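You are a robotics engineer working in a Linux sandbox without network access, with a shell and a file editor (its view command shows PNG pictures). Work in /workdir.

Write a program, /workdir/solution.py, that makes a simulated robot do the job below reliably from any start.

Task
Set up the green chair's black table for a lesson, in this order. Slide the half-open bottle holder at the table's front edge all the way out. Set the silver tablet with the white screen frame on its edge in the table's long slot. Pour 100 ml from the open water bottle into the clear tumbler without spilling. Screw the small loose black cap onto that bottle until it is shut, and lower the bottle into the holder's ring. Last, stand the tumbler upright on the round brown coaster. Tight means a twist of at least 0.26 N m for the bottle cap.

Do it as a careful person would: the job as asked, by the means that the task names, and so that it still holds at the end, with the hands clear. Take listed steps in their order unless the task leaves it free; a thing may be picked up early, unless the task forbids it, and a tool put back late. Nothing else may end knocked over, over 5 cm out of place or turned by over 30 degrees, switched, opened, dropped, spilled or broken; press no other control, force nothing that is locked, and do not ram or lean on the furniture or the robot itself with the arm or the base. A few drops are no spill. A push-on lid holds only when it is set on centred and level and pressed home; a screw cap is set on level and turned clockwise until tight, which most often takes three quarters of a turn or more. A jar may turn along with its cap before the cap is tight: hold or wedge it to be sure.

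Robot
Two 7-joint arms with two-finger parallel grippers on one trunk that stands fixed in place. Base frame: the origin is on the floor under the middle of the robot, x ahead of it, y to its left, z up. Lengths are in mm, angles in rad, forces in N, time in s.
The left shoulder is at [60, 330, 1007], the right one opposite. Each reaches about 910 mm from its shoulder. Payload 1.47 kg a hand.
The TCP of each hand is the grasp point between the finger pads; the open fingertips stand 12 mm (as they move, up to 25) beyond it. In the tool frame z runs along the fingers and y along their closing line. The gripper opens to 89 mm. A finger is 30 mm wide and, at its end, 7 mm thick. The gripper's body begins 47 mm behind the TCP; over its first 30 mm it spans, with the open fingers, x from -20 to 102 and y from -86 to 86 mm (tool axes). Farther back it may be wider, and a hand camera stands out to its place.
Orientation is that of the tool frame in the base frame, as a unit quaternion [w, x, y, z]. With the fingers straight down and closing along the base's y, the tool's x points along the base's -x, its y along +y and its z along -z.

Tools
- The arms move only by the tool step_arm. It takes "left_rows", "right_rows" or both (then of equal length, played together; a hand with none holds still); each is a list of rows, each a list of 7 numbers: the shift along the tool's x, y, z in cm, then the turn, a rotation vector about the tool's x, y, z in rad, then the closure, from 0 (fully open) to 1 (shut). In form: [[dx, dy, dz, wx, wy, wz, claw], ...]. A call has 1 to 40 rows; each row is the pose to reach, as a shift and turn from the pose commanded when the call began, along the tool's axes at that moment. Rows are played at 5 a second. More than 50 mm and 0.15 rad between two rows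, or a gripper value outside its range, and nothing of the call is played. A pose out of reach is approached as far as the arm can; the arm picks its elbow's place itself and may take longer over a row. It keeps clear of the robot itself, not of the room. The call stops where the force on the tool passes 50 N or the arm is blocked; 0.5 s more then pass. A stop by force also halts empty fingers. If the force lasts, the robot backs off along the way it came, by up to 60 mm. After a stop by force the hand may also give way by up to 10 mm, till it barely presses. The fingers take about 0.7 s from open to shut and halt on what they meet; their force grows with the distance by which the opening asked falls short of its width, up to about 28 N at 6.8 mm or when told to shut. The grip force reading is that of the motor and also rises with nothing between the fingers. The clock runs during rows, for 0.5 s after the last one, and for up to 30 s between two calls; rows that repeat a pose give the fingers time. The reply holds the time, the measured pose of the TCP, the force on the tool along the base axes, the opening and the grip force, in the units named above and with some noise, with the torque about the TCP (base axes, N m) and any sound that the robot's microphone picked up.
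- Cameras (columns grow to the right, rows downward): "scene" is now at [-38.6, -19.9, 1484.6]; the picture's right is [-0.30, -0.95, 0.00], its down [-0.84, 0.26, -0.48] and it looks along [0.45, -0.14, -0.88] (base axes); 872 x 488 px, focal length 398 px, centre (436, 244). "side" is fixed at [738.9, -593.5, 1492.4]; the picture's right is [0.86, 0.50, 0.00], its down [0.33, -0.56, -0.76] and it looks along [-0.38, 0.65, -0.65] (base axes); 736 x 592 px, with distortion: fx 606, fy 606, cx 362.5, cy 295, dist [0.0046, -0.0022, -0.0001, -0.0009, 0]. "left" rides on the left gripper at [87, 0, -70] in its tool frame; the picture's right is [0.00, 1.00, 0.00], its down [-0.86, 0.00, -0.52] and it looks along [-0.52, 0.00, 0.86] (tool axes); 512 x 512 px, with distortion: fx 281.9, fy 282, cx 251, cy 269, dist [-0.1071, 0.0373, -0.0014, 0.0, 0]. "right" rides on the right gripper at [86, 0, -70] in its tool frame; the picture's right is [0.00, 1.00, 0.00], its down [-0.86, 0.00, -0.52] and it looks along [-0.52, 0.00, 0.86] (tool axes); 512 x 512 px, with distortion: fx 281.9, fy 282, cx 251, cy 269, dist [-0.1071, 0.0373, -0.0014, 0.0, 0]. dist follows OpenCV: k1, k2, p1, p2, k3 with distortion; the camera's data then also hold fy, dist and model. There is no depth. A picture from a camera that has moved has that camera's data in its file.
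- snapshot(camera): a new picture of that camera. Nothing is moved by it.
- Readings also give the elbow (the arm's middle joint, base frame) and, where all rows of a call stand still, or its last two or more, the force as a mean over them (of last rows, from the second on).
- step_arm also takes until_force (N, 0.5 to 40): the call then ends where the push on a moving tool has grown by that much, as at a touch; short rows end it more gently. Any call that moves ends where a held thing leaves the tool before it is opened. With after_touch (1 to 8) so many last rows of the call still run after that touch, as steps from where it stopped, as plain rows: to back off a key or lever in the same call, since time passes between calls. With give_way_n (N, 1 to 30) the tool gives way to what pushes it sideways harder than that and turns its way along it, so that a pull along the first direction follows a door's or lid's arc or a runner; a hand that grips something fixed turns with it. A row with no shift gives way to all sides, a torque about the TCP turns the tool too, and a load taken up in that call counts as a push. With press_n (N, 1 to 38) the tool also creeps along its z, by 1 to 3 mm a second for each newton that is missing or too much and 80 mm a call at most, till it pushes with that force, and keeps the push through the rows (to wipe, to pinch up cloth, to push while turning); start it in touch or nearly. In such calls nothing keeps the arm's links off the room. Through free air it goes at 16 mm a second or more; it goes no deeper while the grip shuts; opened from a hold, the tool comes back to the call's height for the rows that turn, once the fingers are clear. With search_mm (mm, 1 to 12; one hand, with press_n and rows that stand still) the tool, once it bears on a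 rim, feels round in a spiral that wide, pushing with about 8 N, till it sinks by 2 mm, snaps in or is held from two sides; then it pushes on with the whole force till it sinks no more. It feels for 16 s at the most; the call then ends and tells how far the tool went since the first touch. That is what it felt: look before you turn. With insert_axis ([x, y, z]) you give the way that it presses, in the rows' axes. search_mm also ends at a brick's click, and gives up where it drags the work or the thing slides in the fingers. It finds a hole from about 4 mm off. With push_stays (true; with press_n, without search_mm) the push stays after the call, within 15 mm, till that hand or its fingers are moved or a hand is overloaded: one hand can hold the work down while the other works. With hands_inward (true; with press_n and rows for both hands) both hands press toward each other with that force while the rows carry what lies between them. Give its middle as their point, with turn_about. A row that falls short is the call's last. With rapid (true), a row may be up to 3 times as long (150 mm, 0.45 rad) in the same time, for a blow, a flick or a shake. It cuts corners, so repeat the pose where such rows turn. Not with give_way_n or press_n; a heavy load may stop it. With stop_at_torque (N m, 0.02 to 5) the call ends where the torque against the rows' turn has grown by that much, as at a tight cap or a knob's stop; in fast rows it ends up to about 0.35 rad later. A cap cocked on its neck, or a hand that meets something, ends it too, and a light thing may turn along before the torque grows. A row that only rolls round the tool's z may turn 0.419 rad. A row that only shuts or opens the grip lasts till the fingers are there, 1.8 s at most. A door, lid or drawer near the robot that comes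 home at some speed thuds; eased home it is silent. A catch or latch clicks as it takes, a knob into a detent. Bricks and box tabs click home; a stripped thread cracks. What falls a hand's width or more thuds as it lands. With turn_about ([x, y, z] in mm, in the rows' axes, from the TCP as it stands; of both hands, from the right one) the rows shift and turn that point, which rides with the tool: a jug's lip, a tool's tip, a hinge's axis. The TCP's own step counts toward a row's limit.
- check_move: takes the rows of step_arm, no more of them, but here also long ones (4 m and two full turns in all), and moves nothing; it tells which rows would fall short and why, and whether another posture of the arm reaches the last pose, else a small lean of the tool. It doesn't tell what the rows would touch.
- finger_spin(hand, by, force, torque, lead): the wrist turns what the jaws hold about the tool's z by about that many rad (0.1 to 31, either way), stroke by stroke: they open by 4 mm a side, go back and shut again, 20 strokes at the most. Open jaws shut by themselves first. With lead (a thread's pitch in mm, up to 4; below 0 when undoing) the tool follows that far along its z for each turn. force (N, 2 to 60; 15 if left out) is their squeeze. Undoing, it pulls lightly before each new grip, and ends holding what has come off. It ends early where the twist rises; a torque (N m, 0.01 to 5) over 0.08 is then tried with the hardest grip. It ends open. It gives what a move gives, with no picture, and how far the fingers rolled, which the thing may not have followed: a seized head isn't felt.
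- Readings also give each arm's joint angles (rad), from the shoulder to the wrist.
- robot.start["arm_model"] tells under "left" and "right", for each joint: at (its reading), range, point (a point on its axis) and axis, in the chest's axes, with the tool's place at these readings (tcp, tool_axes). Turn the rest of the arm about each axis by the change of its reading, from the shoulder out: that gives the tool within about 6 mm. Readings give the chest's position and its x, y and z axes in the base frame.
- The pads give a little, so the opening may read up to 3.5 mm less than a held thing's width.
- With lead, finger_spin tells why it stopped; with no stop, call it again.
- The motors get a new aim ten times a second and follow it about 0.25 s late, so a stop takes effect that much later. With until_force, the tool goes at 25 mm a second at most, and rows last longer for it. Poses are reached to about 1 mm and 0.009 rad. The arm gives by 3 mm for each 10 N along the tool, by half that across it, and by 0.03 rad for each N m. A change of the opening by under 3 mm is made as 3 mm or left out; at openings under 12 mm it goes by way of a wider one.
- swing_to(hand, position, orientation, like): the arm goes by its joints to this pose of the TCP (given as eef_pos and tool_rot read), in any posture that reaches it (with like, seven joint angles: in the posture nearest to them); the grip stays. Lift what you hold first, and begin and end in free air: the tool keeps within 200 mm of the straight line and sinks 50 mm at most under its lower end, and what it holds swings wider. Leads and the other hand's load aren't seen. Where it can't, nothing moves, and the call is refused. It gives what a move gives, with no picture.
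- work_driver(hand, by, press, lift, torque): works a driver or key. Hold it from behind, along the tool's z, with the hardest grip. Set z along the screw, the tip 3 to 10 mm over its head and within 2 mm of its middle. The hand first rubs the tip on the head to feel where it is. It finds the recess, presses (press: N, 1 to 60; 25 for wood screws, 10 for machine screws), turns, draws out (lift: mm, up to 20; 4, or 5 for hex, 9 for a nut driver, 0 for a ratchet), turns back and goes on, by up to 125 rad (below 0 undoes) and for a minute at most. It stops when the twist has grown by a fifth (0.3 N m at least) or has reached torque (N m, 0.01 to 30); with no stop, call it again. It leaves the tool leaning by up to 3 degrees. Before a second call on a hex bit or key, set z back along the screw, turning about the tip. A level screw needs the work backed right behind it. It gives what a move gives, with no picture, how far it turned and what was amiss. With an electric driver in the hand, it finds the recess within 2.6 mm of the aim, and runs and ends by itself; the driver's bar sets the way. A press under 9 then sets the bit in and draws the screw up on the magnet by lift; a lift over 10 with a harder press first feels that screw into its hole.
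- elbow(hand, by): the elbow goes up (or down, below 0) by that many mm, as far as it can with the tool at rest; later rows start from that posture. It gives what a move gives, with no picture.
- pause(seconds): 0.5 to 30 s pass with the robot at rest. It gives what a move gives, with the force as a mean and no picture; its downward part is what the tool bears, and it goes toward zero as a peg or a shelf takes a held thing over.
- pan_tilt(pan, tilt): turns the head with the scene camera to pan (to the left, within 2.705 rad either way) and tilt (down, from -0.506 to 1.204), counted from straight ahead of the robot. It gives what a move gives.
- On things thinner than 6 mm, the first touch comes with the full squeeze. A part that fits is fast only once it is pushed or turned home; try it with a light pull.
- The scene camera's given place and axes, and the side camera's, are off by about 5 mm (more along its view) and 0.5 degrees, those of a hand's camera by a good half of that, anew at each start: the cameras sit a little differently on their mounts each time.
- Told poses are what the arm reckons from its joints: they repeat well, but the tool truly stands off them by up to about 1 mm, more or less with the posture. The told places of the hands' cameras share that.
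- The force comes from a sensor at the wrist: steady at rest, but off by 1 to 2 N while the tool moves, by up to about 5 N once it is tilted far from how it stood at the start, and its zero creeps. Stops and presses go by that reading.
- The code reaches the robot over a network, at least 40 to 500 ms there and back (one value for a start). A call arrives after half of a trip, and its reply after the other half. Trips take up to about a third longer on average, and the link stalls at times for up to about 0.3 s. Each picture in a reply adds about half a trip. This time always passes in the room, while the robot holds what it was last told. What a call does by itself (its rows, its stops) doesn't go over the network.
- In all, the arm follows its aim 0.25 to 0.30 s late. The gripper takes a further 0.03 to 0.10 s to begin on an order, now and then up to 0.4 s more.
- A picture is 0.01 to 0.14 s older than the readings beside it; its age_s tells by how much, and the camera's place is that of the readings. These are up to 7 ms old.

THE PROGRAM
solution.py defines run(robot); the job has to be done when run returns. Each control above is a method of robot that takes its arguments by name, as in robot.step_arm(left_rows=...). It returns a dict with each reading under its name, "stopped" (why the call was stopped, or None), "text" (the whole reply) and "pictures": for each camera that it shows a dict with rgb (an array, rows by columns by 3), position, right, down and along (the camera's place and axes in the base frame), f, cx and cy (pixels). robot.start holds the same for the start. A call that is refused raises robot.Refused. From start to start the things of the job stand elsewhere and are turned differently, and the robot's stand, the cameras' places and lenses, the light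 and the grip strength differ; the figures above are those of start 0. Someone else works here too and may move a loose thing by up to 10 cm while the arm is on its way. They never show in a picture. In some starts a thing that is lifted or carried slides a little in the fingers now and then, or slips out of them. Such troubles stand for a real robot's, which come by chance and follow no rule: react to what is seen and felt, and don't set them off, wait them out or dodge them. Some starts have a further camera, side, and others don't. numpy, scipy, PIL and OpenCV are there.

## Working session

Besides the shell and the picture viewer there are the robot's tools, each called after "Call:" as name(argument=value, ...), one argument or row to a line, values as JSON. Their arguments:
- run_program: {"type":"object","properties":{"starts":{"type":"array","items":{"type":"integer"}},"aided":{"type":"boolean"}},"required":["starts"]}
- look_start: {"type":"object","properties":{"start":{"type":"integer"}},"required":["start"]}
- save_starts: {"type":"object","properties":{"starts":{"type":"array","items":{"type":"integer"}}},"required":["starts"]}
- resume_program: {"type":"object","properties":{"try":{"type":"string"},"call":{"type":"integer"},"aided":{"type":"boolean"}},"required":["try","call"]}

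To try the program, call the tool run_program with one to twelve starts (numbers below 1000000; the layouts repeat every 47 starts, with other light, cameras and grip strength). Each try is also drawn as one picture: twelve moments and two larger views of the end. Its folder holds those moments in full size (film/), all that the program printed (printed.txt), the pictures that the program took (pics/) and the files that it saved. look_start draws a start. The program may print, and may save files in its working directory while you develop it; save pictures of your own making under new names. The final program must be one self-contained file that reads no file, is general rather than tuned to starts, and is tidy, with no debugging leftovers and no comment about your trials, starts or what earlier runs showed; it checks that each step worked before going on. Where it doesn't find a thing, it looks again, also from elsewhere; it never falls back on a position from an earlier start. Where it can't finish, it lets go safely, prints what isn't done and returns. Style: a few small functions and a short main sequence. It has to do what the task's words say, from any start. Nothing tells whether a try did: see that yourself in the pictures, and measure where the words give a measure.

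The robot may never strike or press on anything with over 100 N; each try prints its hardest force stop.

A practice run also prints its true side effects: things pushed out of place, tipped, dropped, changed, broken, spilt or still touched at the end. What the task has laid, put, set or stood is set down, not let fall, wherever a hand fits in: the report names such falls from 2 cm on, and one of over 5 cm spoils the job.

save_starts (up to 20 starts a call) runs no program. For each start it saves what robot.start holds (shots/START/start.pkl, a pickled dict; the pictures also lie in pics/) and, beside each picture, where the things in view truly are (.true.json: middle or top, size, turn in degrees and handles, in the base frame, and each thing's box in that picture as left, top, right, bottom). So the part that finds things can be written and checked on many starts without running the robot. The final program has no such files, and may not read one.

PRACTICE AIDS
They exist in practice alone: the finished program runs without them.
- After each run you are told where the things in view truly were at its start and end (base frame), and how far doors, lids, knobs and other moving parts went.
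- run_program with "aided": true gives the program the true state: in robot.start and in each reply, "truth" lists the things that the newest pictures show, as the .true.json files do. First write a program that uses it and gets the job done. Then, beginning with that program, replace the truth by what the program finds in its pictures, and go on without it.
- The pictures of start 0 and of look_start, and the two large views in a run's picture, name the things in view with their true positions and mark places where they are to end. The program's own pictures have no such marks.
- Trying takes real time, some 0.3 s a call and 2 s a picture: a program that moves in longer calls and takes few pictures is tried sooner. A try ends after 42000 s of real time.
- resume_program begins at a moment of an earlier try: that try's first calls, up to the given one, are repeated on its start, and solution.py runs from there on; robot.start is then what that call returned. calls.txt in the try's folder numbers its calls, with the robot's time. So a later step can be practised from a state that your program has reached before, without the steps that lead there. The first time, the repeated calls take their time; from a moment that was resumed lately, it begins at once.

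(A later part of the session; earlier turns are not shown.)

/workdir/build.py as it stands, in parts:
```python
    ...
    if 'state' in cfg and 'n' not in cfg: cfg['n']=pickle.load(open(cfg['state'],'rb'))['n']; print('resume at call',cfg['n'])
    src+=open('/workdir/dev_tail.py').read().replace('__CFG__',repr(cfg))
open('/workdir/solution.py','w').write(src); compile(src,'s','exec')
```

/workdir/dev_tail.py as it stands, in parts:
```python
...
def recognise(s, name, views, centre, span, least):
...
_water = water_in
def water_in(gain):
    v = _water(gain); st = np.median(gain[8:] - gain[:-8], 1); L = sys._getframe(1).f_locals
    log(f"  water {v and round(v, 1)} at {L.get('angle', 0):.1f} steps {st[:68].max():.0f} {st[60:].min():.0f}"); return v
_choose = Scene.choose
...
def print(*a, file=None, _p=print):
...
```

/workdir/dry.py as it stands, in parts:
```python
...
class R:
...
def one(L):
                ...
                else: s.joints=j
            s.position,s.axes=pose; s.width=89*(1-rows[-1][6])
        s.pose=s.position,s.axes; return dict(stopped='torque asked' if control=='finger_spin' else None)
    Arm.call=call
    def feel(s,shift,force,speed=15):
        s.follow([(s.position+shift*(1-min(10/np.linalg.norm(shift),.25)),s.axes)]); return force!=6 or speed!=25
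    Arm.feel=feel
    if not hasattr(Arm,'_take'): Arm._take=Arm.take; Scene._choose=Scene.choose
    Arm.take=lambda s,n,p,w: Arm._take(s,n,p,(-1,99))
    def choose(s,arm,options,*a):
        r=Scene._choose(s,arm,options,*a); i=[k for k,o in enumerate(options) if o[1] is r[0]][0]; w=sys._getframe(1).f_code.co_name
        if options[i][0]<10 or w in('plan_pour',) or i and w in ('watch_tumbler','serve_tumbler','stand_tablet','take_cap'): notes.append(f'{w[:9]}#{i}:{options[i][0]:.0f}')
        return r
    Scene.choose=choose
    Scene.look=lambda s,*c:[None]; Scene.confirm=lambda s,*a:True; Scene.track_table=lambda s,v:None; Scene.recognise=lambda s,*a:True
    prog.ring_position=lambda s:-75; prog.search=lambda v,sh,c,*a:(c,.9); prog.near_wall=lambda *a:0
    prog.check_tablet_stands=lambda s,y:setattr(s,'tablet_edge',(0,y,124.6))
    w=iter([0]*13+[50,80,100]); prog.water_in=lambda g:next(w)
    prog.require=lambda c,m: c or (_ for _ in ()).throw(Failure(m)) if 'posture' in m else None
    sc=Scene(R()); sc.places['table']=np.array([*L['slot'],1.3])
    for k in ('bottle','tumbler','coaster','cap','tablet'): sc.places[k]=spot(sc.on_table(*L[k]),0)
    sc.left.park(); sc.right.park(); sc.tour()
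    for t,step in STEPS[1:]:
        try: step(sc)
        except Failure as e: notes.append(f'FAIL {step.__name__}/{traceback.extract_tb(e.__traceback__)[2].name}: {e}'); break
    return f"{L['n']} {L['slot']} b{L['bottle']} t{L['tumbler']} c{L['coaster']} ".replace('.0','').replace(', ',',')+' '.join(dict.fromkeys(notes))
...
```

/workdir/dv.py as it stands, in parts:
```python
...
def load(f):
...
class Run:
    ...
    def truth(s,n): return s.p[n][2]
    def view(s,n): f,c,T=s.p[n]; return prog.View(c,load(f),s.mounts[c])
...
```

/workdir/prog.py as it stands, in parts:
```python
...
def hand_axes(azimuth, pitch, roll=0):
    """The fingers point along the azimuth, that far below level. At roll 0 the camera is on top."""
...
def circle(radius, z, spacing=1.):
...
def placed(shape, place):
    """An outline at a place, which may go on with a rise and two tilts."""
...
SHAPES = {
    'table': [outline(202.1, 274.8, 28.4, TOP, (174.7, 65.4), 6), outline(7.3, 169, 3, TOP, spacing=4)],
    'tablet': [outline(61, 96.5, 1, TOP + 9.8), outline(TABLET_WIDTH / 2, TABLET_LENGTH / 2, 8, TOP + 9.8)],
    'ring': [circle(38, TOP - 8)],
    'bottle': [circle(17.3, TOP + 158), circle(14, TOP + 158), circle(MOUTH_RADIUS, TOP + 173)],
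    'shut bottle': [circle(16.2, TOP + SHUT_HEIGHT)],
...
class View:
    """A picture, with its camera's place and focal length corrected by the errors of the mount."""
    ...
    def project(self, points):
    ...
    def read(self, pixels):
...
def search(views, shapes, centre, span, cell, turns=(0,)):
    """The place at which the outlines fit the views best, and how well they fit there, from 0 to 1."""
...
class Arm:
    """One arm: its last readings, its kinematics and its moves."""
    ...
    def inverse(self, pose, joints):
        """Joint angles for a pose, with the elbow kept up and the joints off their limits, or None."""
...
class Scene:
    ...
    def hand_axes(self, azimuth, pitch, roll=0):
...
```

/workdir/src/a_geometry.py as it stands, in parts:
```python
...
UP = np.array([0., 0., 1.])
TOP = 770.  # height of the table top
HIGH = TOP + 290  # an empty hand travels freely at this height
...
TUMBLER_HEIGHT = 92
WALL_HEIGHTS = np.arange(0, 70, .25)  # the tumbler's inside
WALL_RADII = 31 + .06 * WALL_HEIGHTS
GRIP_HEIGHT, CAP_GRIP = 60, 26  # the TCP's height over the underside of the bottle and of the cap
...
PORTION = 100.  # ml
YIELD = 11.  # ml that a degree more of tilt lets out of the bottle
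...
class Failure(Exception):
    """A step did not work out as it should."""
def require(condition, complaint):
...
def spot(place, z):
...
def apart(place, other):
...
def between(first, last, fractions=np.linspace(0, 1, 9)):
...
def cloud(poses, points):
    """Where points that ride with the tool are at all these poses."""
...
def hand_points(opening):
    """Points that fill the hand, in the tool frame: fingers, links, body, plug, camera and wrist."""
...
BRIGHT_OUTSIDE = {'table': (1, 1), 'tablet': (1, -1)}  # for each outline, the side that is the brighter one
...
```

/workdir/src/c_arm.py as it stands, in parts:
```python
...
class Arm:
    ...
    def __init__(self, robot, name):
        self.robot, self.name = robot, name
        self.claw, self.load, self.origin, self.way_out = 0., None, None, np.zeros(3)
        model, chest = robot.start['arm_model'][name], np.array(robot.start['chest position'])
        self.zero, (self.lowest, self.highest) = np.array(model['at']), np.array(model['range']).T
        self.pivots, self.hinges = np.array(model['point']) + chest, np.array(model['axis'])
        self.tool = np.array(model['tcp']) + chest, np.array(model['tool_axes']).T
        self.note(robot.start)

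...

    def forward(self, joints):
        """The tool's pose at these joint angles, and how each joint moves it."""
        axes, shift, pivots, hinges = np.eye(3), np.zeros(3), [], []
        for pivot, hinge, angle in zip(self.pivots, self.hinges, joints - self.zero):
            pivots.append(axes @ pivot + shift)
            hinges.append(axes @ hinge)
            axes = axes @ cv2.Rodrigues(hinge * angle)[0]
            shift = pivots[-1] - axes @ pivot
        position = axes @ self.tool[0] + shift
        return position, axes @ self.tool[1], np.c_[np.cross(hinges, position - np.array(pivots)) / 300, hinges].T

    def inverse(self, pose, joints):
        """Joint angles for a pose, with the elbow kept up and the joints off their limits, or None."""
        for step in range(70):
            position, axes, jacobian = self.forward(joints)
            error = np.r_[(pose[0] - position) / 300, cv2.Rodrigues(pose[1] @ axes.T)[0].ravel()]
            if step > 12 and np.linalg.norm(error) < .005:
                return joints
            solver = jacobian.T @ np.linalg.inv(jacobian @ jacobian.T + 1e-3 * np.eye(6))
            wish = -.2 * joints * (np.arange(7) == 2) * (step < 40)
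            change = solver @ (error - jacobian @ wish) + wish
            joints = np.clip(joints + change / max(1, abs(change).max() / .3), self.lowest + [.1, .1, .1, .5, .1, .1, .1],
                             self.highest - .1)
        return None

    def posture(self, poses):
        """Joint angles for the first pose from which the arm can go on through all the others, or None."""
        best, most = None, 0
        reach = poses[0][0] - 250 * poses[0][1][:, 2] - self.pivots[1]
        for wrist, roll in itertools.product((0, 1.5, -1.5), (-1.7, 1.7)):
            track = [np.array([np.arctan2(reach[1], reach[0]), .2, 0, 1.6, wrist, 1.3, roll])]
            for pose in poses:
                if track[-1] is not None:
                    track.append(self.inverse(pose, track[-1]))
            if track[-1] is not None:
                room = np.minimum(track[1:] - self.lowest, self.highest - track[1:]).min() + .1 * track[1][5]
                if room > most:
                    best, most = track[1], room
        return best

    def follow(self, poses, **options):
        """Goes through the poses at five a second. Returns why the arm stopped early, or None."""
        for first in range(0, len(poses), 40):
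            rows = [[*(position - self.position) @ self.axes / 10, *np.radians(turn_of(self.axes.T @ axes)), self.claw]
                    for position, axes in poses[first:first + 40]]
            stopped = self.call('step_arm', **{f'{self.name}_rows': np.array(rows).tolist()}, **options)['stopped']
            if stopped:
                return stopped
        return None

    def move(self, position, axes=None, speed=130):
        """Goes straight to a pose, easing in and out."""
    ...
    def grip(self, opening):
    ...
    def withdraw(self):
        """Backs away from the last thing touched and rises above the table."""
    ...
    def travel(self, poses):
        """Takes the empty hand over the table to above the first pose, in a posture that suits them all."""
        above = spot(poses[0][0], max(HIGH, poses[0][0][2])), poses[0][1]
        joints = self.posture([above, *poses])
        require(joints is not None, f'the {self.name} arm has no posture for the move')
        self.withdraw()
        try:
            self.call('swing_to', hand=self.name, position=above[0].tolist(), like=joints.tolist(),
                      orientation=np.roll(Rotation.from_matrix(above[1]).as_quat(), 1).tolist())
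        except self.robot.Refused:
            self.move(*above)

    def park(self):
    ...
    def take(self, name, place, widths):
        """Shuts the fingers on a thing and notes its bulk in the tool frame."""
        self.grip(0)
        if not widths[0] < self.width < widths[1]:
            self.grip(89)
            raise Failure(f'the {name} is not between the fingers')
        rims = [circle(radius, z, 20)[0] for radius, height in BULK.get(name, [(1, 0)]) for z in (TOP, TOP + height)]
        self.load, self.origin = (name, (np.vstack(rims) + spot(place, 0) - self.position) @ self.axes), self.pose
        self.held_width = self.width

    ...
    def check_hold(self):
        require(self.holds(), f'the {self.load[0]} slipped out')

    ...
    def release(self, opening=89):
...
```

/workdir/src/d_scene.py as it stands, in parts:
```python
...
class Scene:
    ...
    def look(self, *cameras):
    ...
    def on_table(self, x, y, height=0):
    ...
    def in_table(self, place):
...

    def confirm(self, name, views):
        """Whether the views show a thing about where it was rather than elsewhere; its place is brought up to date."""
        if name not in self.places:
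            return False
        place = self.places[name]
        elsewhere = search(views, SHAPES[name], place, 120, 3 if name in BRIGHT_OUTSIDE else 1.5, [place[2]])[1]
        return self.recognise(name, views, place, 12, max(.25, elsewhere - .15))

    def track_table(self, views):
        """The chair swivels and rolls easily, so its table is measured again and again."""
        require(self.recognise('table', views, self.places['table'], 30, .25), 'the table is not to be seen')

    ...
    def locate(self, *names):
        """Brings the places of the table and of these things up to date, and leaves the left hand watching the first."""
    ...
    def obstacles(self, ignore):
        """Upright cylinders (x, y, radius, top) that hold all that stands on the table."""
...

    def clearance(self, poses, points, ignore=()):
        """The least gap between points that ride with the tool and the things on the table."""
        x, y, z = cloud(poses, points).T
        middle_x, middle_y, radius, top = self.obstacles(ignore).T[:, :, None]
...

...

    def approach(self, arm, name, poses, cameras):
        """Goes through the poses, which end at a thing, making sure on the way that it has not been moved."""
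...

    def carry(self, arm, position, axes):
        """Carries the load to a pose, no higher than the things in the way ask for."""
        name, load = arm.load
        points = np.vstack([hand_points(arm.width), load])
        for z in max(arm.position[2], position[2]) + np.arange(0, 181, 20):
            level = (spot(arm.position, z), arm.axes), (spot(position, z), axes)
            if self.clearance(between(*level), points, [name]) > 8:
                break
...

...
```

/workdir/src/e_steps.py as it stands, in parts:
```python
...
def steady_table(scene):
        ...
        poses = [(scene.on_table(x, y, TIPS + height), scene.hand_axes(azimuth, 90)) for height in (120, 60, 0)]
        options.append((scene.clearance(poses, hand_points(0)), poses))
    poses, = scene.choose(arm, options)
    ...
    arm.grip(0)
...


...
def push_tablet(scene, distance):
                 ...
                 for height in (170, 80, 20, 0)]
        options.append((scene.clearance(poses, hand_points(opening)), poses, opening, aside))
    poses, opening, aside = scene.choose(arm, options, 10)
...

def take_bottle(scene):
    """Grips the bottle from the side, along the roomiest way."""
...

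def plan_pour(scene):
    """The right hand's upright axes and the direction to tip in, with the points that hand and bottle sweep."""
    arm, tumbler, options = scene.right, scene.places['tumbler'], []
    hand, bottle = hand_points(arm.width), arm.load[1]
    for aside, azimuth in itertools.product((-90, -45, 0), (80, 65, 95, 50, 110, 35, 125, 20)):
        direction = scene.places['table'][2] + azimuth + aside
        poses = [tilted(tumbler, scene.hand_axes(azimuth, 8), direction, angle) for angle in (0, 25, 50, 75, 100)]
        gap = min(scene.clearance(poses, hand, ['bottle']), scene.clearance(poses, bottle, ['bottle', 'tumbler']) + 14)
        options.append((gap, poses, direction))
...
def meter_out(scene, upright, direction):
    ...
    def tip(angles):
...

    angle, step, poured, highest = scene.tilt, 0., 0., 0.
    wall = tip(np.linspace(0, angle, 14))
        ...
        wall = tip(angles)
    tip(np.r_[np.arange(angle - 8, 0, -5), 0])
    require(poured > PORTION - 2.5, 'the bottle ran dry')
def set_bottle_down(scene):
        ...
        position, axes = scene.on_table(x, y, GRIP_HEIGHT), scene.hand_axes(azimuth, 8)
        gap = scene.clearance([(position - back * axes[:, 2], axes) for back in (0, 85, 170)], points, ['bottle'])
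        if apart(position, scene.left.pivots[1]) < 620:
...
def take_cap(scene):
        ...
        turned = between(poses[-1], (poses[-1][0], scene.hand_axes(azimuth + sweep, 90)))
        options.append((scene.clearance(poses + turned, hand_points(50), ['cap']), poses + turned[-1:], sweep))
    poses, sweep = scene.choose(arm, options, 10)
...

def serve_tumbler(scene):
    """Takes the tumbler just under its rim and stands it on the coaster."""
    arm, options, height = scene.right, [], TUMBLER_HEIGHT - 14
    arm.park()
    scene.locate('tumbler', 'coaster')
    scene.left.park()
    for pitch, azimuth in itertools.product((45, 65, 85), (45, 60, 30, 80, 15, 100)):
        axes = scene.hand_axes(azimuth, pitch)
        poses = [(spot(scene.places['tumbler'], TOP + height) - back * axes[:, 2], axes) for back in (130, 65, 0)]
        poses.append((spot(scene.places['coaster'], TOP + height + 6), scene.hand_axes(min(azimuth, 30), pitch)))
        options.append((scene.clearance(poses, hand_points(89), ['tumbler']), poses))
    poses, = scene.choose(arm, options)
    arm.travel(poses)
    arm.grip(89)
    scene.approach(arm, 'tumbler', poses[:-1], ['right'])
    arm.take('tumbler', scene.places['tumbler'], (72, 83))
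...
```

```bash
cd /workdir && cat > t2.py <<'E'
from dv import *
from prog import *
R=Run('030_start20'); ims=[]
for n,name,key in ((137,'bottle','water bottle'),(115+2,'tumbler','tumbler')):
    while n not in R.p or R.p[n][1]!='left': n+=1
    v=R.view(n); t=np.array(R.truth(n)[key]['centre']); pl,sc=search([v],SHAPES[name],t,120,1.5); p2,s2=search([v],SHAPES[name],t,12,1.5); print(n,t,pl,sc,p2,s2)
    im=cv2.resize((255*(v.picture['rgb'][...,::-1]/255)**.7).astype(np.uint8),None,fx=1.5,fy=1.5)
    for p,c in((pl,(0,0,255)),(p2,(0,255,0))):
        for sh in SHAPES[name]:
            for q in v.project(placed(sh,p)[0])[::6]*1.5+.25: cv2.circle(im,tuple(q.round().astype(int)),1,c,-1)
    ims.append(im)
cv2.imwrite('v/a.png',np.hstack(ims))
E
python t2.py
```

```text
137 [528.  35. 857.] [527.5  37.8   0. ] 0.6760998417933782 [527.6  37.8   0. ] 0.5267749950289726
120 [679.  51. 816.] [681.9  51.2   0. ] 0.8644152581691742 [681.7  51.3   0. ] 0.8245460391044617
```

View /workdir/v/a.png

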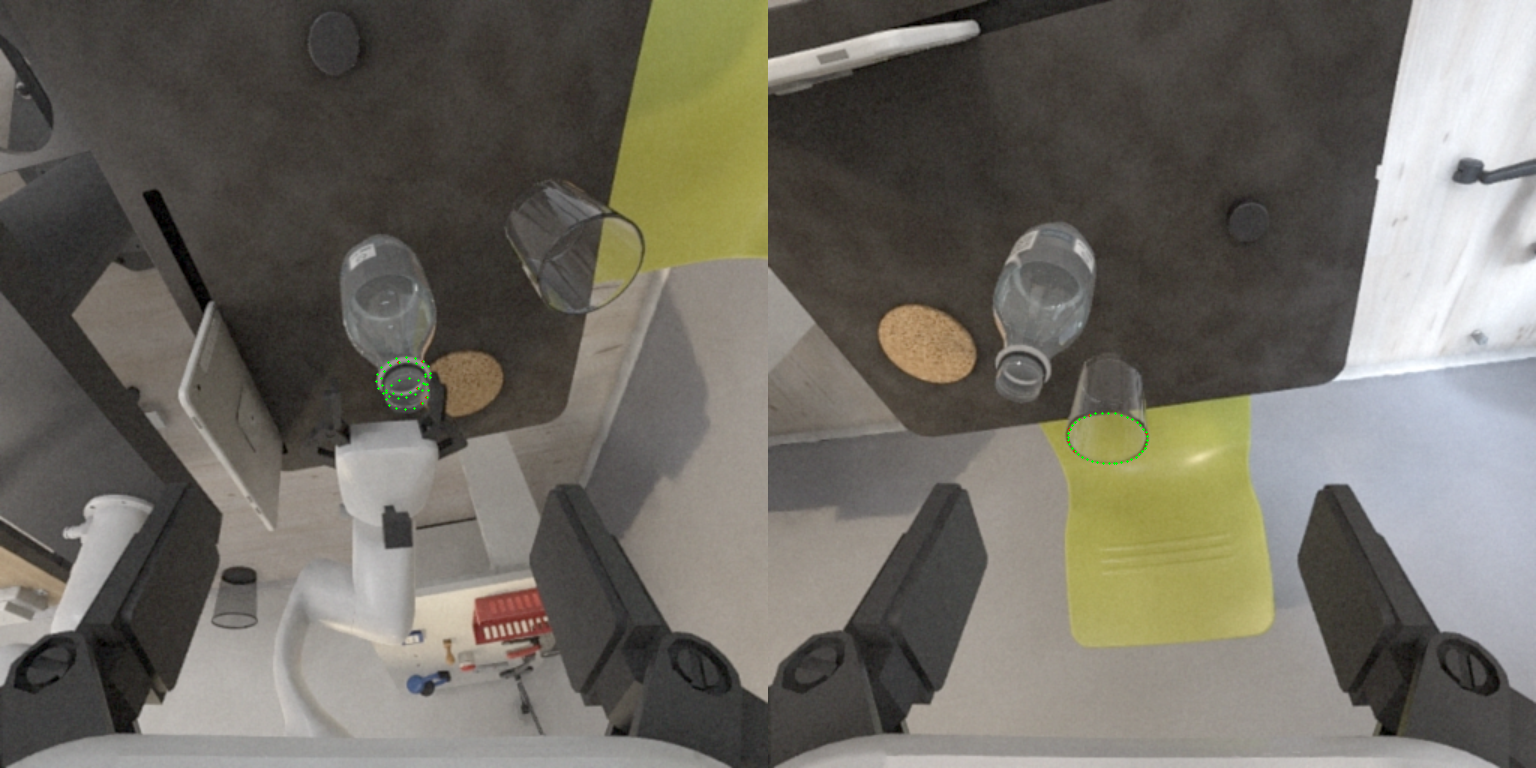

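```bash
cd /workdir && cat > t3.py <<'E'
from dv import *
from prog import *
import pickle
class Rb: start=pickle.load(open('shots/0/start.pkl','rb'))
def links(a,joints):
    axes, shift, pivots, hinges = np.eye(3), np.zeros(3), [], []
    for pivot, hinge, angle in zip(a.pivots, a.hinges, joints - a.zero):
        pivots.append(axes @ pivot + shift); hinges.append(axes @ hinge); axes = axes @ cv2.Rodrigues(hinge * angle)[0]; shift = pivots[-1] - axes @ pivot
    return np.vstack([pivots[5]-np.outer([0,60,120,180,240],hinges[4]),pivots[5]+np.outer([-45,45],hinges[5])])
ims=[]
def draw(v,pts,crop):
    im=cv2.resize((255*(v.picture['rgb'][...,::-1]/255)**.9).astype(np.uint8),None,fx=2,fy=2)
    for i,p in enumerate(pts):
        q=v.project(p)*2; r=45*v.focal[0]/((p-v.position)@v.axes[:,2])*2; cv2.circle(im,tuple(q.round().astype(int)),int(r),[(0,0,255),(0,255,0),(255,0,0)][max(0,i%7-4)],1)
    c=(v.project(pts[1])*2).astype(int); im=cv2.copyMakeBorder(im,300,300,300,300,0); ims.append(im[c[1]:c[1]+600,c[0]:c[0]+600])
R=Run('031'); n=max(R.p); a=Arm(Rb,'right'); calls=pickle.load(open(R.d+'/pics.pkl','rb'))['calls']
draw(R.view(n),links(a,np.array(calls[-1]['right_joint angles'])),0)
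for cam,h in (('side','right'),('scene','left')):
    a=Arm(Rb,h); draw(View(cam,Rb.start['pictures'][cam],np.zeros(8)),links(a,a.joints),0)
cv2.imwrite('v/a.png',np.hstack(ims))
E
python t3.py
```

```text
Traceback (most recent call last):
  File "/workdir/t3.py", line 17, in <module>
    draw(R.view(n),links(a,np.array(calls[-1]['right_joint angles'])),0)
                                    ~~~~~~~~~^^^^^^^^^^^^^^^^^^^^^^
KeyError: 'right_joint angles'
```

View /workdir/v/a.png

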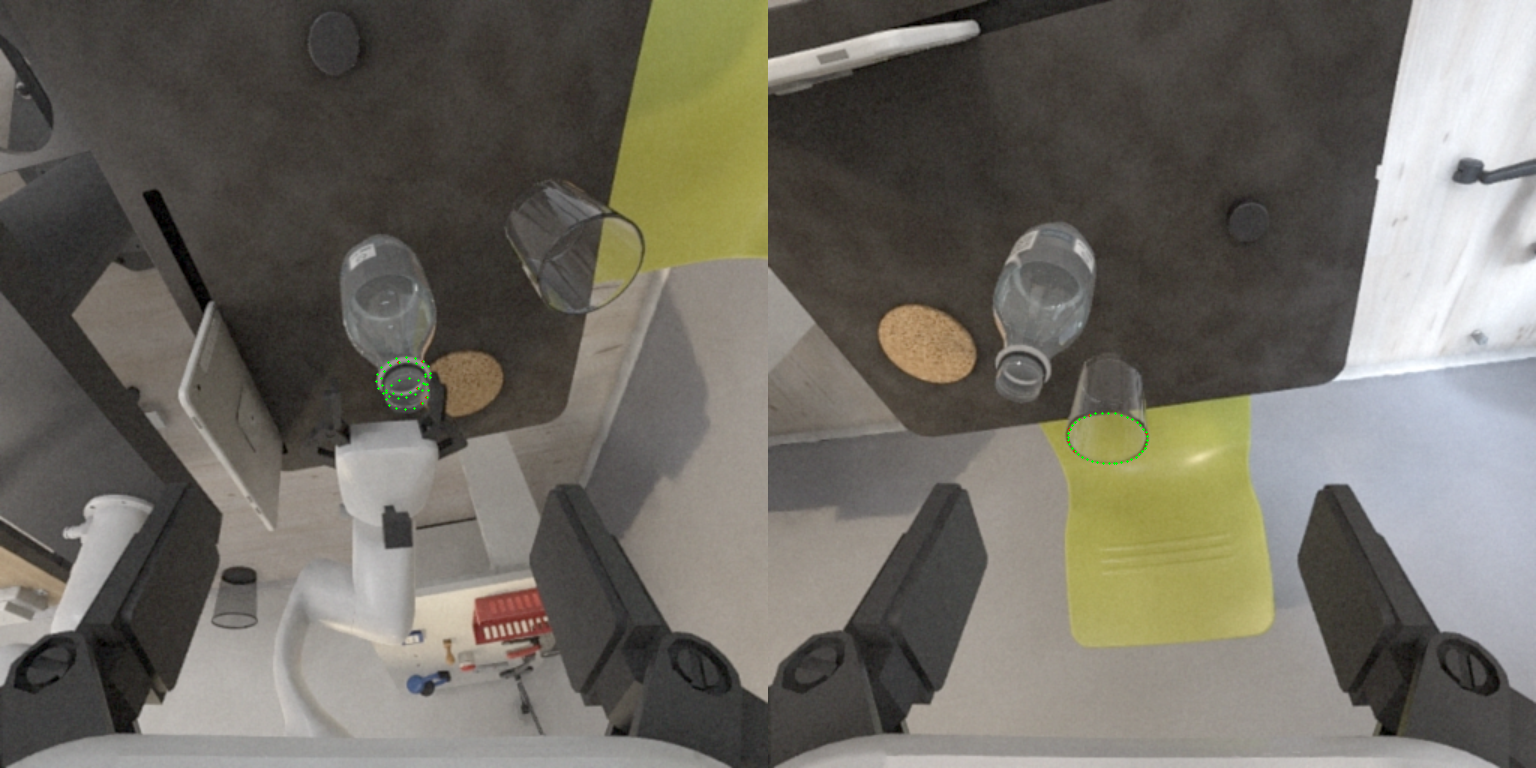

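```bash
cd /workdir && sed -i "s/calls\[-1\]/calls[-2]/" t3.py && python - <<'E'
s=open('/workdir/t3.py').read().replace("for cam,h in (('side','right'),('scene','left')):","""R=Run('030_start20'); j=a.inverse((np.array([520.4,-6.8,836.3]),hand_axes(81.4,8)),np.array([0,.3,0,1.9,1.4,1.5,-2.2])); print(j); draw(R.view(139),links(a,j),0)
for cam,h in (('side','right'),):""")
exec(s)
E
```

```text
[ 0.2  0.6  0.   2.2  1.9  1.3 -2.8]Traceback (most recent call last):
  File "<stdin>", line 3, in <module>
  File "<string>", line 21, in <module>
    return _nx.concatenate(arrs, 1, dtype=dtype, casting=casting)
           ~~~~~~~~~~~~~~~^^^^^^^^^^^^^^^^^^^^^^^^^^^^^^^^^^^^^^^
ValueError: all the input array dimensions except for the concatenation axis must match exactly, but along dimension 0, the array at index 0 has size 600 and the array at index 2 has size 0
```

View /workdir/v/a.png

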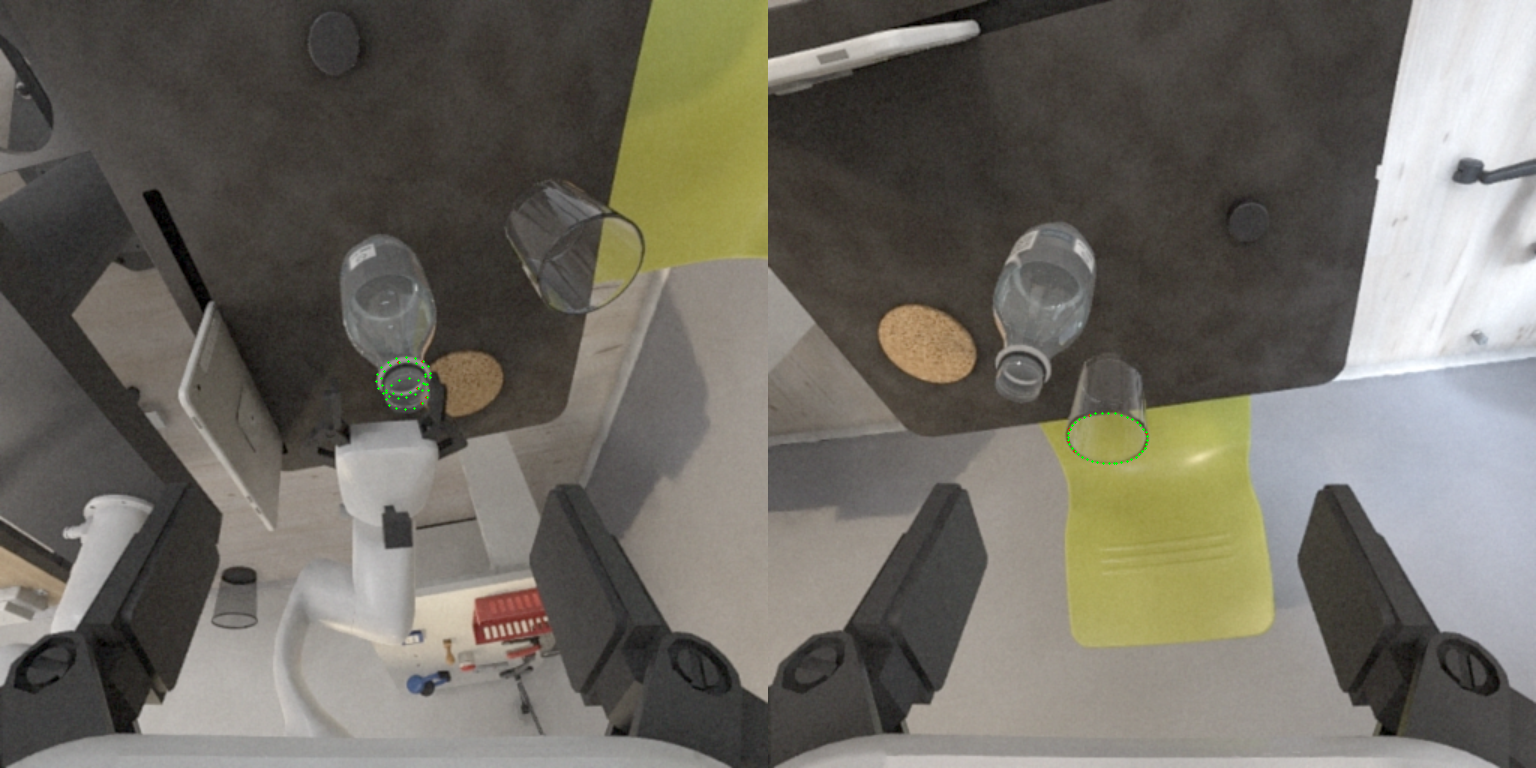

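```bash
cd /workdir && python - <<'E'
s=open('/workdir/t3.py').read().replace("for cam,h in (('side','right'),('scene','left')):","""R=Run('030_start20'); j=a.inverse((np.array([520.4,-6.8,836.3]),hand_axes(81.4,8)),np.array([0,.3,0,1.9,1.4,1.5,-2.2])); print(j); draw(R.view(139),links(a,j),0)
for cam,h in ():""")
exec(s)
E
```

```text
[ 0.2  0.6  0.   2.2  1.9  1.3 -2.8]
```

View /workdir/v/a.png

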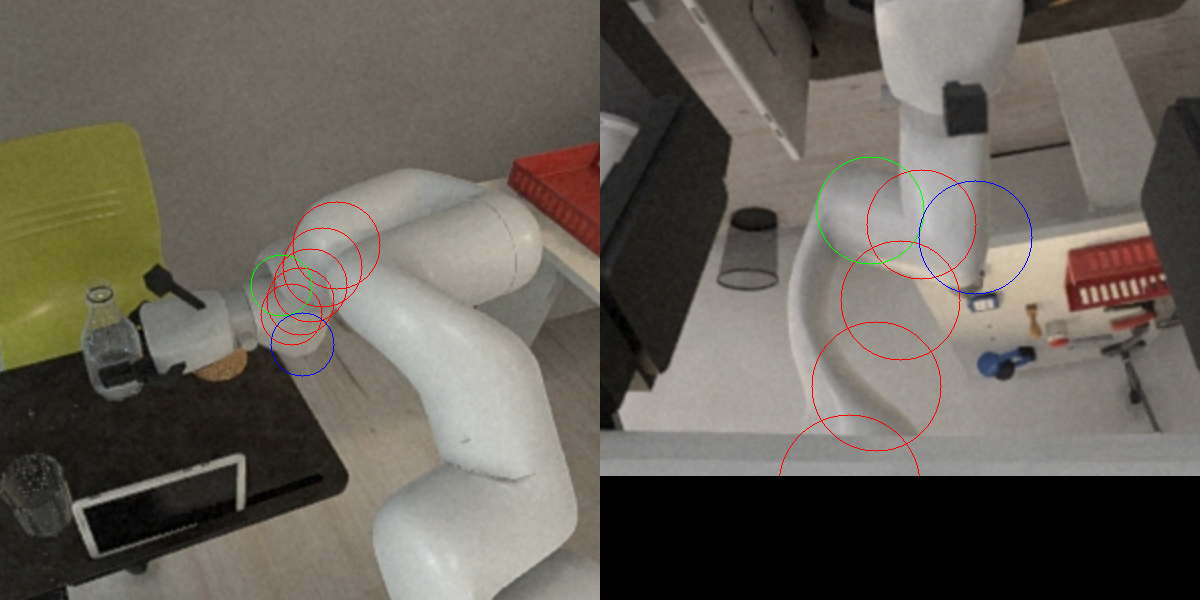

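```bash
cd /workdir && python - <<'E'
def sub(f,a,b):
    s=open(f).read(); assert s.count(a)==1,(f,a,s.count(a)); open(f,'w').write(s.replace(a,b))
def rep(f,start,end,new):
    s=open(f).read(); i=s.index(start); j=s.index(end,i); open(f,'w').write(s[:i]+new+s[j:])
A,B,C,D,E=['src/'+n for n in('a_geometry.py','b_vision.py','c_arm.py','d_scene.py','e_steps.py')]
rep(C,"    def forward(self","    def follow(self",'''    def forward(self, joints):
        """The tool's pose at these joint angles, and a point on each joint's axis with that axis."""
        axes, shift, pivots, hinges = np.eye(3), np.zeros(3), [], []
        for pivot, hinge, angle in zip(self.pivots, self.hinges, joints - self.zero):
            pivots.append(axes @ pivot + shift)
            hinges.append(axes @ hinge)
            axes = axes @ cv2.Rodrigues(hinge * angle)[0]
            shift = pivots[-1] - axes @ pivot
        return axes @ self.tool[0] + shift, axes @ self.tool[1], np.array(pivots), np.array(hinges)

    def forearm(self, joints):
        """Points along the middle of the wrist and the bent forearm."""
        *_, pivots, hinges = self.forward(joints)
        return pivots[5] - np.array([[0, 0], [0, 55], [60, 68], [120, 58], [180, 25], [240, 0]]) @ hinges[4:6]

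    def inverse(self, pose, joints):
        """Joint angles for a pose, with the elbow up, the wrist not flipped and no joint at its limit, or None."""
        for step in range(70):
            position, axes, pivots, hinges = self.forward(joints)
            error = np.r_[(pose[0] - position) / 300, cv2.Rodrigues(pose[1] @ axes.T)[0].ravel()]
            if step > 12 and np.linalg.norm(error) < .005:
                return joints
            jacobian = np.c_[np.cross(hinges, position - pivots) / 300, hinges].T
            solver = jacobian.T @ np.linalg.inv(jacobian @ jacobian.T + 1e-3 * np.eye(6))
            wish = -.2 * joints * (np.arange(7) == 2) * (step < 40)
            change = solver @ (error - jacobian @ wish) + wish
            joints = np.clip(joints + change / max(1, abs(change).max() / .3), self.lowest + [.1, .1, .1, .5, .1, 1.9, .1],
                             self.highest - .1)
        return None

    def postures(self, poses):
        """Joint angles with which the arm can go through the poses, or None. With a load it keeps its posture."""
        reach = poses[0][0] - 250 * poses[0][1][:, 2] - self.pivots[1]
        seeds = [[np.arctan2(reach[1], reach[0]), .2, 0, 1.6, wrist, 1.3, roll]
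                 for wrist, roll in itertools.product((0, 1.5, -1.5), (-1.7, 1.7))]
        best, most = None, 0
        for seed in [self.joints] if self.load else seeds:
            track = [np.array(seed)]
            for pose in poses:
                if track[-1] is not None:
                    track.append(self.inverse(pose, track[-1]))
            if track[-1] is not None:
                room = np.minimum(track[1:] - self.lowest, self.highest - track[1:]).min() + .1 * track[1][5]
                if room > most:
                    best, most = track[1:], room
        return best

''')
sub(C,"""        joints = self.posture([above, *poses])
        require(joints is not None,""","""        track = self.postures([above, *poses])
        require(track,""")
sub(C,"like=joints.tolist()","like=track[0].tolist()")
rep(D,"    def confirm(self","    def track_table",'''    def confirm(self, name, views):
        """Whether the views show a thing about where it was rather than elsewhere; its place is brought up to date."""
        if name not in self.places:
            return False
        place, square = self.places[name], name in BRIGHT_OUTSIDE
        best, score = search(views, SHAPES[name], place, 120, 3 if square else 1.5, [place[2]])
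        least = np.clip(score - .15, .25, 1 if square else .37) if apart(best, place) > 15 else .25
        return self.recognise(name, views, place, 12, least)

''')
rep(D,"    def clearance(self","    def approach(self",'''    def clearance(self, points, ignore=()):
        """The least gap between these points and the things on the table."""
        x, y, z = points.T
        middle_x, middle_y, radius, top = self.obstacles(ignore).T[:, :, None]
        return np.maximum(np.hypot(x - middle_x, y - middle_y) - radius, z - top).min(initial=100)

    def choose(self, arm, options, roomy=22):
        """Of (gap, poses, ...) in order of liking: the first that is roomy, or else the roomiest, that is within reach,
        keeps the hands apart and the forearm off the things."""
        other = self.right if arm is self.left else self.left
        hand = KDTree(cloud([other.pose], hand_points(other.width)))
        for gap, poses, *rest in sorted(options, key=lambda option: -min(option[0], roomy)):
            way = [(spot(poses[0][0], HIGH), poses[0][1]), *poses]
            if gap > 0 and hand.query(cloud(way, hand_points(60)))[0].min() > 25:
                track = arm.postures(between(arm.pose, poses[0], (.3, .6)) + poses if arm.load else way)
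                if track and self.clearance(np.vstack([*map(arm.forearm, track[-len(poses):])]), arm.load or ()) > 48:
                    return poses, *rest
        raise Failure(f'the {arm.name} hand finds no room')

''')
import re
for f in (D,E):
    s=open(f).read()
    s=s.replace("self.clearance(between(*level), points, [name])","self.clearance(cloud(between(*level), points), [name])")
    s=s.replace("scene.clearance(poses, hand_points(0))","scene.clearance(cloud(poses, hand_points(0)))")
    s=s.replace("scene.clearance(poses, hand_points(opening))","scene.clearance(cloud(poses, hand_points(opening)))")
    s=s.replace("scene.clearance(poses, hand, ['bottle'])","scene.clearance(cloud(poses, hand), ['bottle'])")
    s=s.replace("scene.clearance(poses, bottle, [","scene.clearance(cloud(poses, bottle), [")
    s=s.replace("scene.clearance([(position - back * axes[:, 2], axes) for back in (0, 85, 170)], points, ['bottle'])","scene.clearance(cloud([(position - back * axes[:, 2], axes) for back in (0, 85, 170)], points), ['bottle'])")
    s=s.replace("scene.clearance(poses + turned, hand_points(50), ['cap'])","scene.clearance(cloud(poses + turned, hand_points(50)), ['cap'])")
    open(f,'w').write(s)
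# load: name and points apart
sub(C,"self.claw, self.load, self.origin, self.way_out = 0., None, None, np.zeros(3)","self.claw, self.way_out = 0., np.zeros(3)\n        self.load = self.bulk = self.origin = self.held_width = None")
sub(C,"""        self.load, self.origin = (name, (np.vstack(rims) + spot(place, 0) - self.position) @ self.axes), self.pose
        self.held_width = self.width""","""        self.load, self.origin, self.held_width = name, self.pose, self.width
        self.bulk = (np.vstack(rims) + spot(place, 0) - self.position) @ self.axes""")
for f in (C,D,E):
    s=open(f).read().replace("self.load[0]","self.load").replace("arm.load[1]","arm.bulk").replace("arm.load or ())","[arm.load])"); open(f,'w').write(s)
sub(D,"""        name, load = arm.load
        points = np.vstack([hand_points(arm.width), load])""","""        points = np.vstack([hand_points(arm.width), arm.bulk])""")
sub(D,"points), [name]) > 8","points), [arm.load]) > 8")

rep(E,"def take_bottle(scene):","def plan_pour",'''def take_tumbler(scene, target):
    """Takes the tumbler just under its rim and carries it over the target."""
    arm, options, height = scene.right, [], TUMBLER_HEIGHT - 14
    scene.left.park()
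    for pitch, azimuth in itertools.product((45, 65, 85), (45, 60, 30, 80, 15, 100, 0, -20)):
        axes = scene.hand_axes(azimuth, pitch)
        poses = [(spot(scene.places['tumbler'], TOP + height) - back * axes[:, 2], axes) for back in (130, 65, 0)]
        poses.append((spot(target, TOP + height + 24), scene.hand_axes(min(azimuth, 30), pitch)))
        sweep = cloud([*poses, (poses[-1][0] - 24 * UP, poses[-1][1])], hand_points(89))
        options.append((scene.clearance(sweep, ['tumbler', 'coaster']), poses))
    poses, = scene.choose(arm, options)
    arm.travel(poses)
    arm.grip(89)
    scene.approach(arm, 'tumbler', poses[:-1], ['right'])
    arm.take('tumbler', scene.places['tumbler'], (72, 83))
    arm.move(arm.position + 24 * UP, speed=30)
    arm.check_hold()
    scene.carry(arm, *poses[-1])


def set_tumbler_down(scene):
    arm = scene.right
    require(arm.feel(-36 * UP, 3, 10), 'the tumbler met no ground')
    arm.check_hold()
    arm.release()
    scene.places['tumbler'], arm.way_out = spot(arm.position, 0), -120 * arm.axes[:, 2]
    arm.withdraw()


def bottle_grips(scene):
    """The ways to grip the bottle from the side, each with the gap that it leaves."""
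    options = []
    for azimuth in (90, 80, 100, 70, 110, 60, 120, 130):
        axes = scene.hand_axes(azimuth, 8)
        poses = [(spot(scene.places['bottle'], TOP + GRIP_HEIGHT) - back * axes[:, 2], axes) for back in (95, 45, 0)]
        options.append((scene.clearance(cloud([*poses, (poses[0][0] + 60 * UP, axes)], hand_points(86)), ['bottle']), poses))
    return options


def make_room(scene):
    """Moves the tumbler to the table's far side if it stands too near to the tablet, the bottle or the cap."""
    tumbler, others = scene.places['tumbler'], [scene.places[name] for name in ('bottle', 'cap', 'coaster')]
    if scene.in_table(tumbler)[0] < 225 or apart(tumbler, others[1]) < 85 or max(grip[0] for grip in bottle_grips(scene)) < 8:
        scene.locate('tumbler')
        spots = [scene.on_table(x, y) for y in (150, 190, 110, 230, 70, 270) for x in (300, 320, 270)]
        take_tumbler(scene, max(spots, key=lambda place: min(150, *(apart(place, other) for other in others))))
        set_tumbler_down(scene)
        scene.locate('bottle', 'tumbler')


def take_bottle(scene):
    arm = scene.right
    scene.locate('bottle')
    make_room(scene)
    poses, = scene.choose(arm, bottle_grips(scene))
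    arm.travel(poses)
    arm.grip(86)
    scene.approach(arm, 'bottle', poses, ['left'])
    arm.take('bottle', scene.places['bottle'], (56, 72))


''')
rep(E,"def serve_tumbler(scene):","STEPS = ",'''def serve_tumbler(scene):
    """Stands the tumbler on the coaster."""
    arm = scene.right
    arm.park()
    scene.locate('tumbler', 'coaster')
    take_tumbler(scene, scene.places['coaster'])
    require(scene.confirm('coaster', scene.look('right', 'scene')), 'the coaster is no longer where it was')
    arm.move(spot(scene.places['coaster'], arm.position[2]), speed=30)
    set_tumbler_down(scene)
    rim = [circle(38.7, TOP + TUMBLER_HEIGHT + 5)]
    require(search(scene.look('right', 'scene'), rim, scene.places['coaster'], 12, 1)[1] > .2, 'the tumbler is not on the coaster')
    arm.park()


''')
sub(E,"itertools.product((-90, -45, 0), (80, 65, 95, 50, 110, 35, 125, 20))","itertools.product((0, -45, -90), (80, 65, 95, 50, 110, 35))")
rep(B,"def water_in(gain):","\n\n\n","""def water_in(gain, least, most):
    \"\"\"The ml in the tumbler, from the band by which its wall has grown lighter; None if no level is clear within
    the bounds.\"\"\"
    step, heights, radii = np.median(gain[8:] - gain[:-8], 1), WALL_HEIGHTS[4:-4], WALL_RADII[4:-4]
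    floor = np.argmax(step * (heights < 18))
    if step[floor] < 4:
        return 0.
    volumes = np.cumsum(np.pi * radii ** 2 * np.gradient(heights) / 1000)
    volumes -= volumes[floor]
    drop = -step * (volumes > max(least, 18)) * (volumes < most)
    return volumes[drop.argmax()] if drop.max() > max(3, .22 * step[floor]) else None""")
rep(E,"    angle, step, poured, highest","    tip(np.r_[np.arange(angle - 8",'''    angle, step, poured, least, most = scene.tilt, 0., 0., 0., 0.
    wall = tip(np.linspace(0, angle, 14))
    if scene.dry_wall is None:
        scene.dry_wall = wall
    else:
        most = 2 * PORTION
    while True:
        before, seen = poured, water_in(wall - scene.dry_wall, least, most)
        if seen or not poured and seen is not None:
            poured, least, most = seen, seen - 10, seen
        else:
            poured += YIELD * step * (1 if before else .5)
        if poured > PORTION - 2.5 or angle > 112:
            break
        if poured:
            step = np.clip((.8 * (PORTION - poured) - .3 * (poured - before)) / YIELD, .1, 2)
            angles = [angle - 2.5] + [angle + step] * 16 + [angle + step - 2.5] + [angle + step - 5] * 13
            most = max(most, poured) + 1.6 * YIELD * step + (15 if before else 35)
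        else:
            step = np.interp(angle, [50, 75], [4, 2])
            angles = [angle + step] * 3
        scene.tilt, angle = max(scene.tilt, angle - 6), angle + step
        wall = tip(angles)
''')
# dev tools
sub('dev_tail.py',"def water_in(gain):\n    v = _water(gain)","def water_in(gain, *a):\n    v = _water(gain, *a)")
sub('dev_tail.py',"""steps {st[:68].max():.0f} {st[60:].min():.0f}")""","""steps {st[:68].max():.0f} {st[60:].min():.0f} bounds {a[0]:.0f} {a[1]:.0f} free {_water(gain, 0, 300)}")""")
sub('dry.py',"prog.water_in=lambda g:next(w)","prog.water_in=lambda *g:next(w)")
sub('dry.py',"    Arm.take=lambda s,n,p,w: Arm._take(s,n,p,(-1,99))","""    def take(s,n,p,w):
        Arm._take(s,n,p,(-1,99)); s.width=s.held_width=np.mean(w); s.claw=1-s.width/89
        if n=='tumbler' and 'bottle' in sc.places: notes.append('MOVED')
    Arm.take=take""")
sub('dry.py',"or w in('plan_pour',) or i and w in ('watch_tumbler','serve_tumbler',","or i and w in ('plan_pour','watch_tumbler','take_tumbler',")
E
tail -5 src/b_vision.py; python build.py dev; OMP_NUM_THREADS=1 timeout 550 python dry.py | cut -c1-200
```

```text
    volumes -= volumes[floor]
    drop = -step * (volumes > max(least, 18)) * (volumes < most)
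    return volumes[drop.argmax()] if drop.max() > max(3, .22 * step[floor]) else None


0 [315,-85] b[174,131] t[290,228] c[338,2] reach:r:tablet plan_pour#2:45 take_cap#16:24 reach:l:screw_cap_on/take_cap/move reach:l:screw_cap_on/take_cap/take/take/grip reach:l:screw_cap_on/move take_t
1 [314,-135] b[165,150] t[335,72] c[325,-145] reach:r:tablet
2 [415,-135] b[180,137] t[290,180] c[289,-84] plan_pour#7:19 FAIL screw_cap_on/take_cap: the left hand finds no room
3 [365,-85] b[185,152] t[306,290] c[319,-60] plan_pour#7:19 take_cap#3:11 take_tumb#4:100 reach:r:serve_tumbler/take_tumbler/carry/move reach:r:serve_tumbler/set_tumbler_down/feel reach:r:serve_tumble
4 [365,-135] b[190,157] t[324,116] c[301,-119] take_bott#0:9
5 [365,-135] b[169,113] t[280,107] c[248,-102] take_bott#0:5 take_tumb#1:71
6 [414,-85] b[193,122] t[329,132] c[256,-98] plan_pour#12:10 take_tumb#7:73
7 [365,-85] b[180,127] t[267,251] c[276,-117] plan_pour#16:10 take_cap#17:5 reach:l:screw_cap_on/move reach:l:screw_cap_on/feel reach:l:screw_cap_on reach:l:stow_bottle/move reach:l:stow_bottle/take/t
8 [364,-135] b[195,125] t[71,210] c[275,-100] FAIL stand_tablet/overhang_tablet: the left hand finds no room
9 [415,-85] b[193,151] t[321,136] c[320,-157] plan_pour#16:10
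10 [314,-85] b[166,129] t[326,88] c[260,-66] reach:r:tablet take_tumb#7:77
11 [315,-135] b[172,128] t[324,287] c[282,-73] reach:r:tablet plan_pour#6:19 take_tumb#7:96
12 [365,-135] b[221,136] t[327,293] c[325,-24] plan_pour#7:19 take_tumb#4:100 reach:r:serve_tumbler/take_tumbler/carry/move reach:r:serve_tumbler/set_tumbler_down/withdraw/move
13 [314,-85] b[166,134] t[274,80] c[317,-134] reach:r:tablet take_tumb#13:25 MOVED take_tumb#7:100
14 [365,-85] b[164,90] t[280,253] c[279,50] plan_pour#7:11 take_cap#16:15 reach:l:screw_cap_on/move reach:l:screw_cap_on/feel reach:l:screw_cap_on reach:l:screw_cap_on/grip reach:l:stow_bottle/grip re
15 [364,-85] b[200,99] t[75,148] c[273,-157] take_tumb#12:22 MOVED plan_pour#7:19 take_tumb#1:99
16 [315,-35] b[170,101] t[267,104] c[245,-73] reach:r:tablet take_tumb#18:15 MOVED reach:r:pour/take_bottle/make_room/set_tumbler_down/withdraw/move take_tumb#6:66
17 [364,-135] b[159,129] t[273,153] c[293,-59] take_cap#15:32 reach:l:screw_cap_on/move reach:l:screw_cap_on/feel reach:l:screw_cap_on reach:l:stow_bottle/move reach:l:stow_bottle/take/take/grip reach
18 [364,-35] b[151,145] t[259,262] c[235,-15] plan_pour#16:10 FAIL screw_cap_on/take_cap: the left hand finds no room
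19 [364,-135] b[167,75] t[322,98] c[328,-107] 
20 [365,-35] b[162,71] t[313,87] c[235,-68] take_tumb#6:63
21 [415,-135] b[190,127] t[305,299] c[276,2] plan_pour#16:10 take_cap#3:17 take_tumb#4:92 reach:r:serve_tumbler/take_tumbler/carry/move reach:r:serve_tumbler/set_tumbler_down/withdraw/move
22 [365,-135] b[153,75] t[270,269] c[292,-130] take_cap#15:9 reach:l:screw_cap_on/move reach:l:screw_cap_on/feel reach:l:screw_cap_on reach:l:stow_bottle/move reach:l:stow_bottle/take/take/grip reach:
23 [415,-85] b[210,91] t[310,278] c[253,-33] plan_pour#14:10 take_cap#5:20 FAIL serve_tumbler/take_tumbler: the right hand finds no room
24 [465,-85] b[173,154] t[306,166] c[272,-14] plan_pour#14:10 FAIL screw_cap_on/take_cap: the left hand finds no room
25 [364,-85] b[160,124] t[279,78] c[284,-136] take_tumb#13:33 MOVED plan_pour#1:45 take_tumb#1:96
26 [365,-35] b[212,157] t[270,284] c[321,-134] plan_pour#16:10 take_cap#18:13 reach:l:screw_cap_on/move reach:l:screw_cap_on/feel reach:l:screw_cap_on reach:l:screw_cap_on/grip reach:l:stow_bottle/gri
27 [364,-85] b[151,139] t[339,93] c[272,-69] take_tumb#7:89
28 [315,-85] b[161,141] t[328,206] c[252,-65] reach:r:tablet take_tumb#7:69
29 [365,-85] b[146,166] t[320,210] c[302,1] plan_pour#7:19 take_tumb#6:96
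30 [365,-85] b[206,150] t[276,281] c[326,-42] plan_pour#16:10 take_cap#5:14 take_tumb#4:88 reach:r:serve_tumbler/take_tumbler/carry/move reach:r:serve_tumbler/set_tumbler_down/withdraw/move
31 [365,-135] b[192,124] t[326,298] c[228,-40] plan_pour#7:19 take_tumb#8:100 reach:r:serve_tumbler/set_tumbler_down/feel reach:r:serve_tumbler/set_tumbler_down/release/grip
32 [365,-135] b[150,117] t[290,179] c[298,-91] take_cap#15:35 reach:l:screw_cap_on/move reach:l:screw_cap_on/feel reach:l:screw_cap_on reach:l:stow_bottle/move reach:l:stow_bottle/take/take/grip reach
33 [414,-85] b[174,78] t[293,153] c[326,-143] plan_pour#7:19 take_cap#17:46 reach:l:screw_cap_on/take_cap/approach/move reach:l:screw_cap_on/move reach:l:screw_cap_on/feel reach:l:screw_cap_on reach:l
34 [365,-85] b[169,133] t[297,215] c[309,-85] plan_pour#7:19 take_cap#16:32 reach:l:screw_cap_on/move reach:l:screw_cap_on/feel reach:l:screw_cap_on reach:l:screw_cap_on/grip reach:l:stow_bottle/grip 
35 [314,-85] b[149,117] t[265,123] c[296,-9] reach:r:tablet take_cap#16:44 reach:l:screw_cap_on/take_cap/move reach:l:screw_cap_on/take_cap/take/take/grip reach:l:screw_cap_on/move take_tumb#3:96
36 [364,-85] b[159,125] t[294,33] c[320,-147] 
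37 [365,-135] b[145,98] t[330,290] c[269,-86] plan_pour#7:19 take_tumb#8:100
38 [364,-135] b[146,124] t[330,127] c[285,-158] 
39 [414,-85] b[165,90] t[266,147] c[318,-1] take_cap#17:34 reach:l:screw_cap_on/take_cap/approach/move reach:l:screw_cap_on/move reach:l:screw_cap_on/feel reach:l:screw_cap_on reach:l:stow_bottle/move
```

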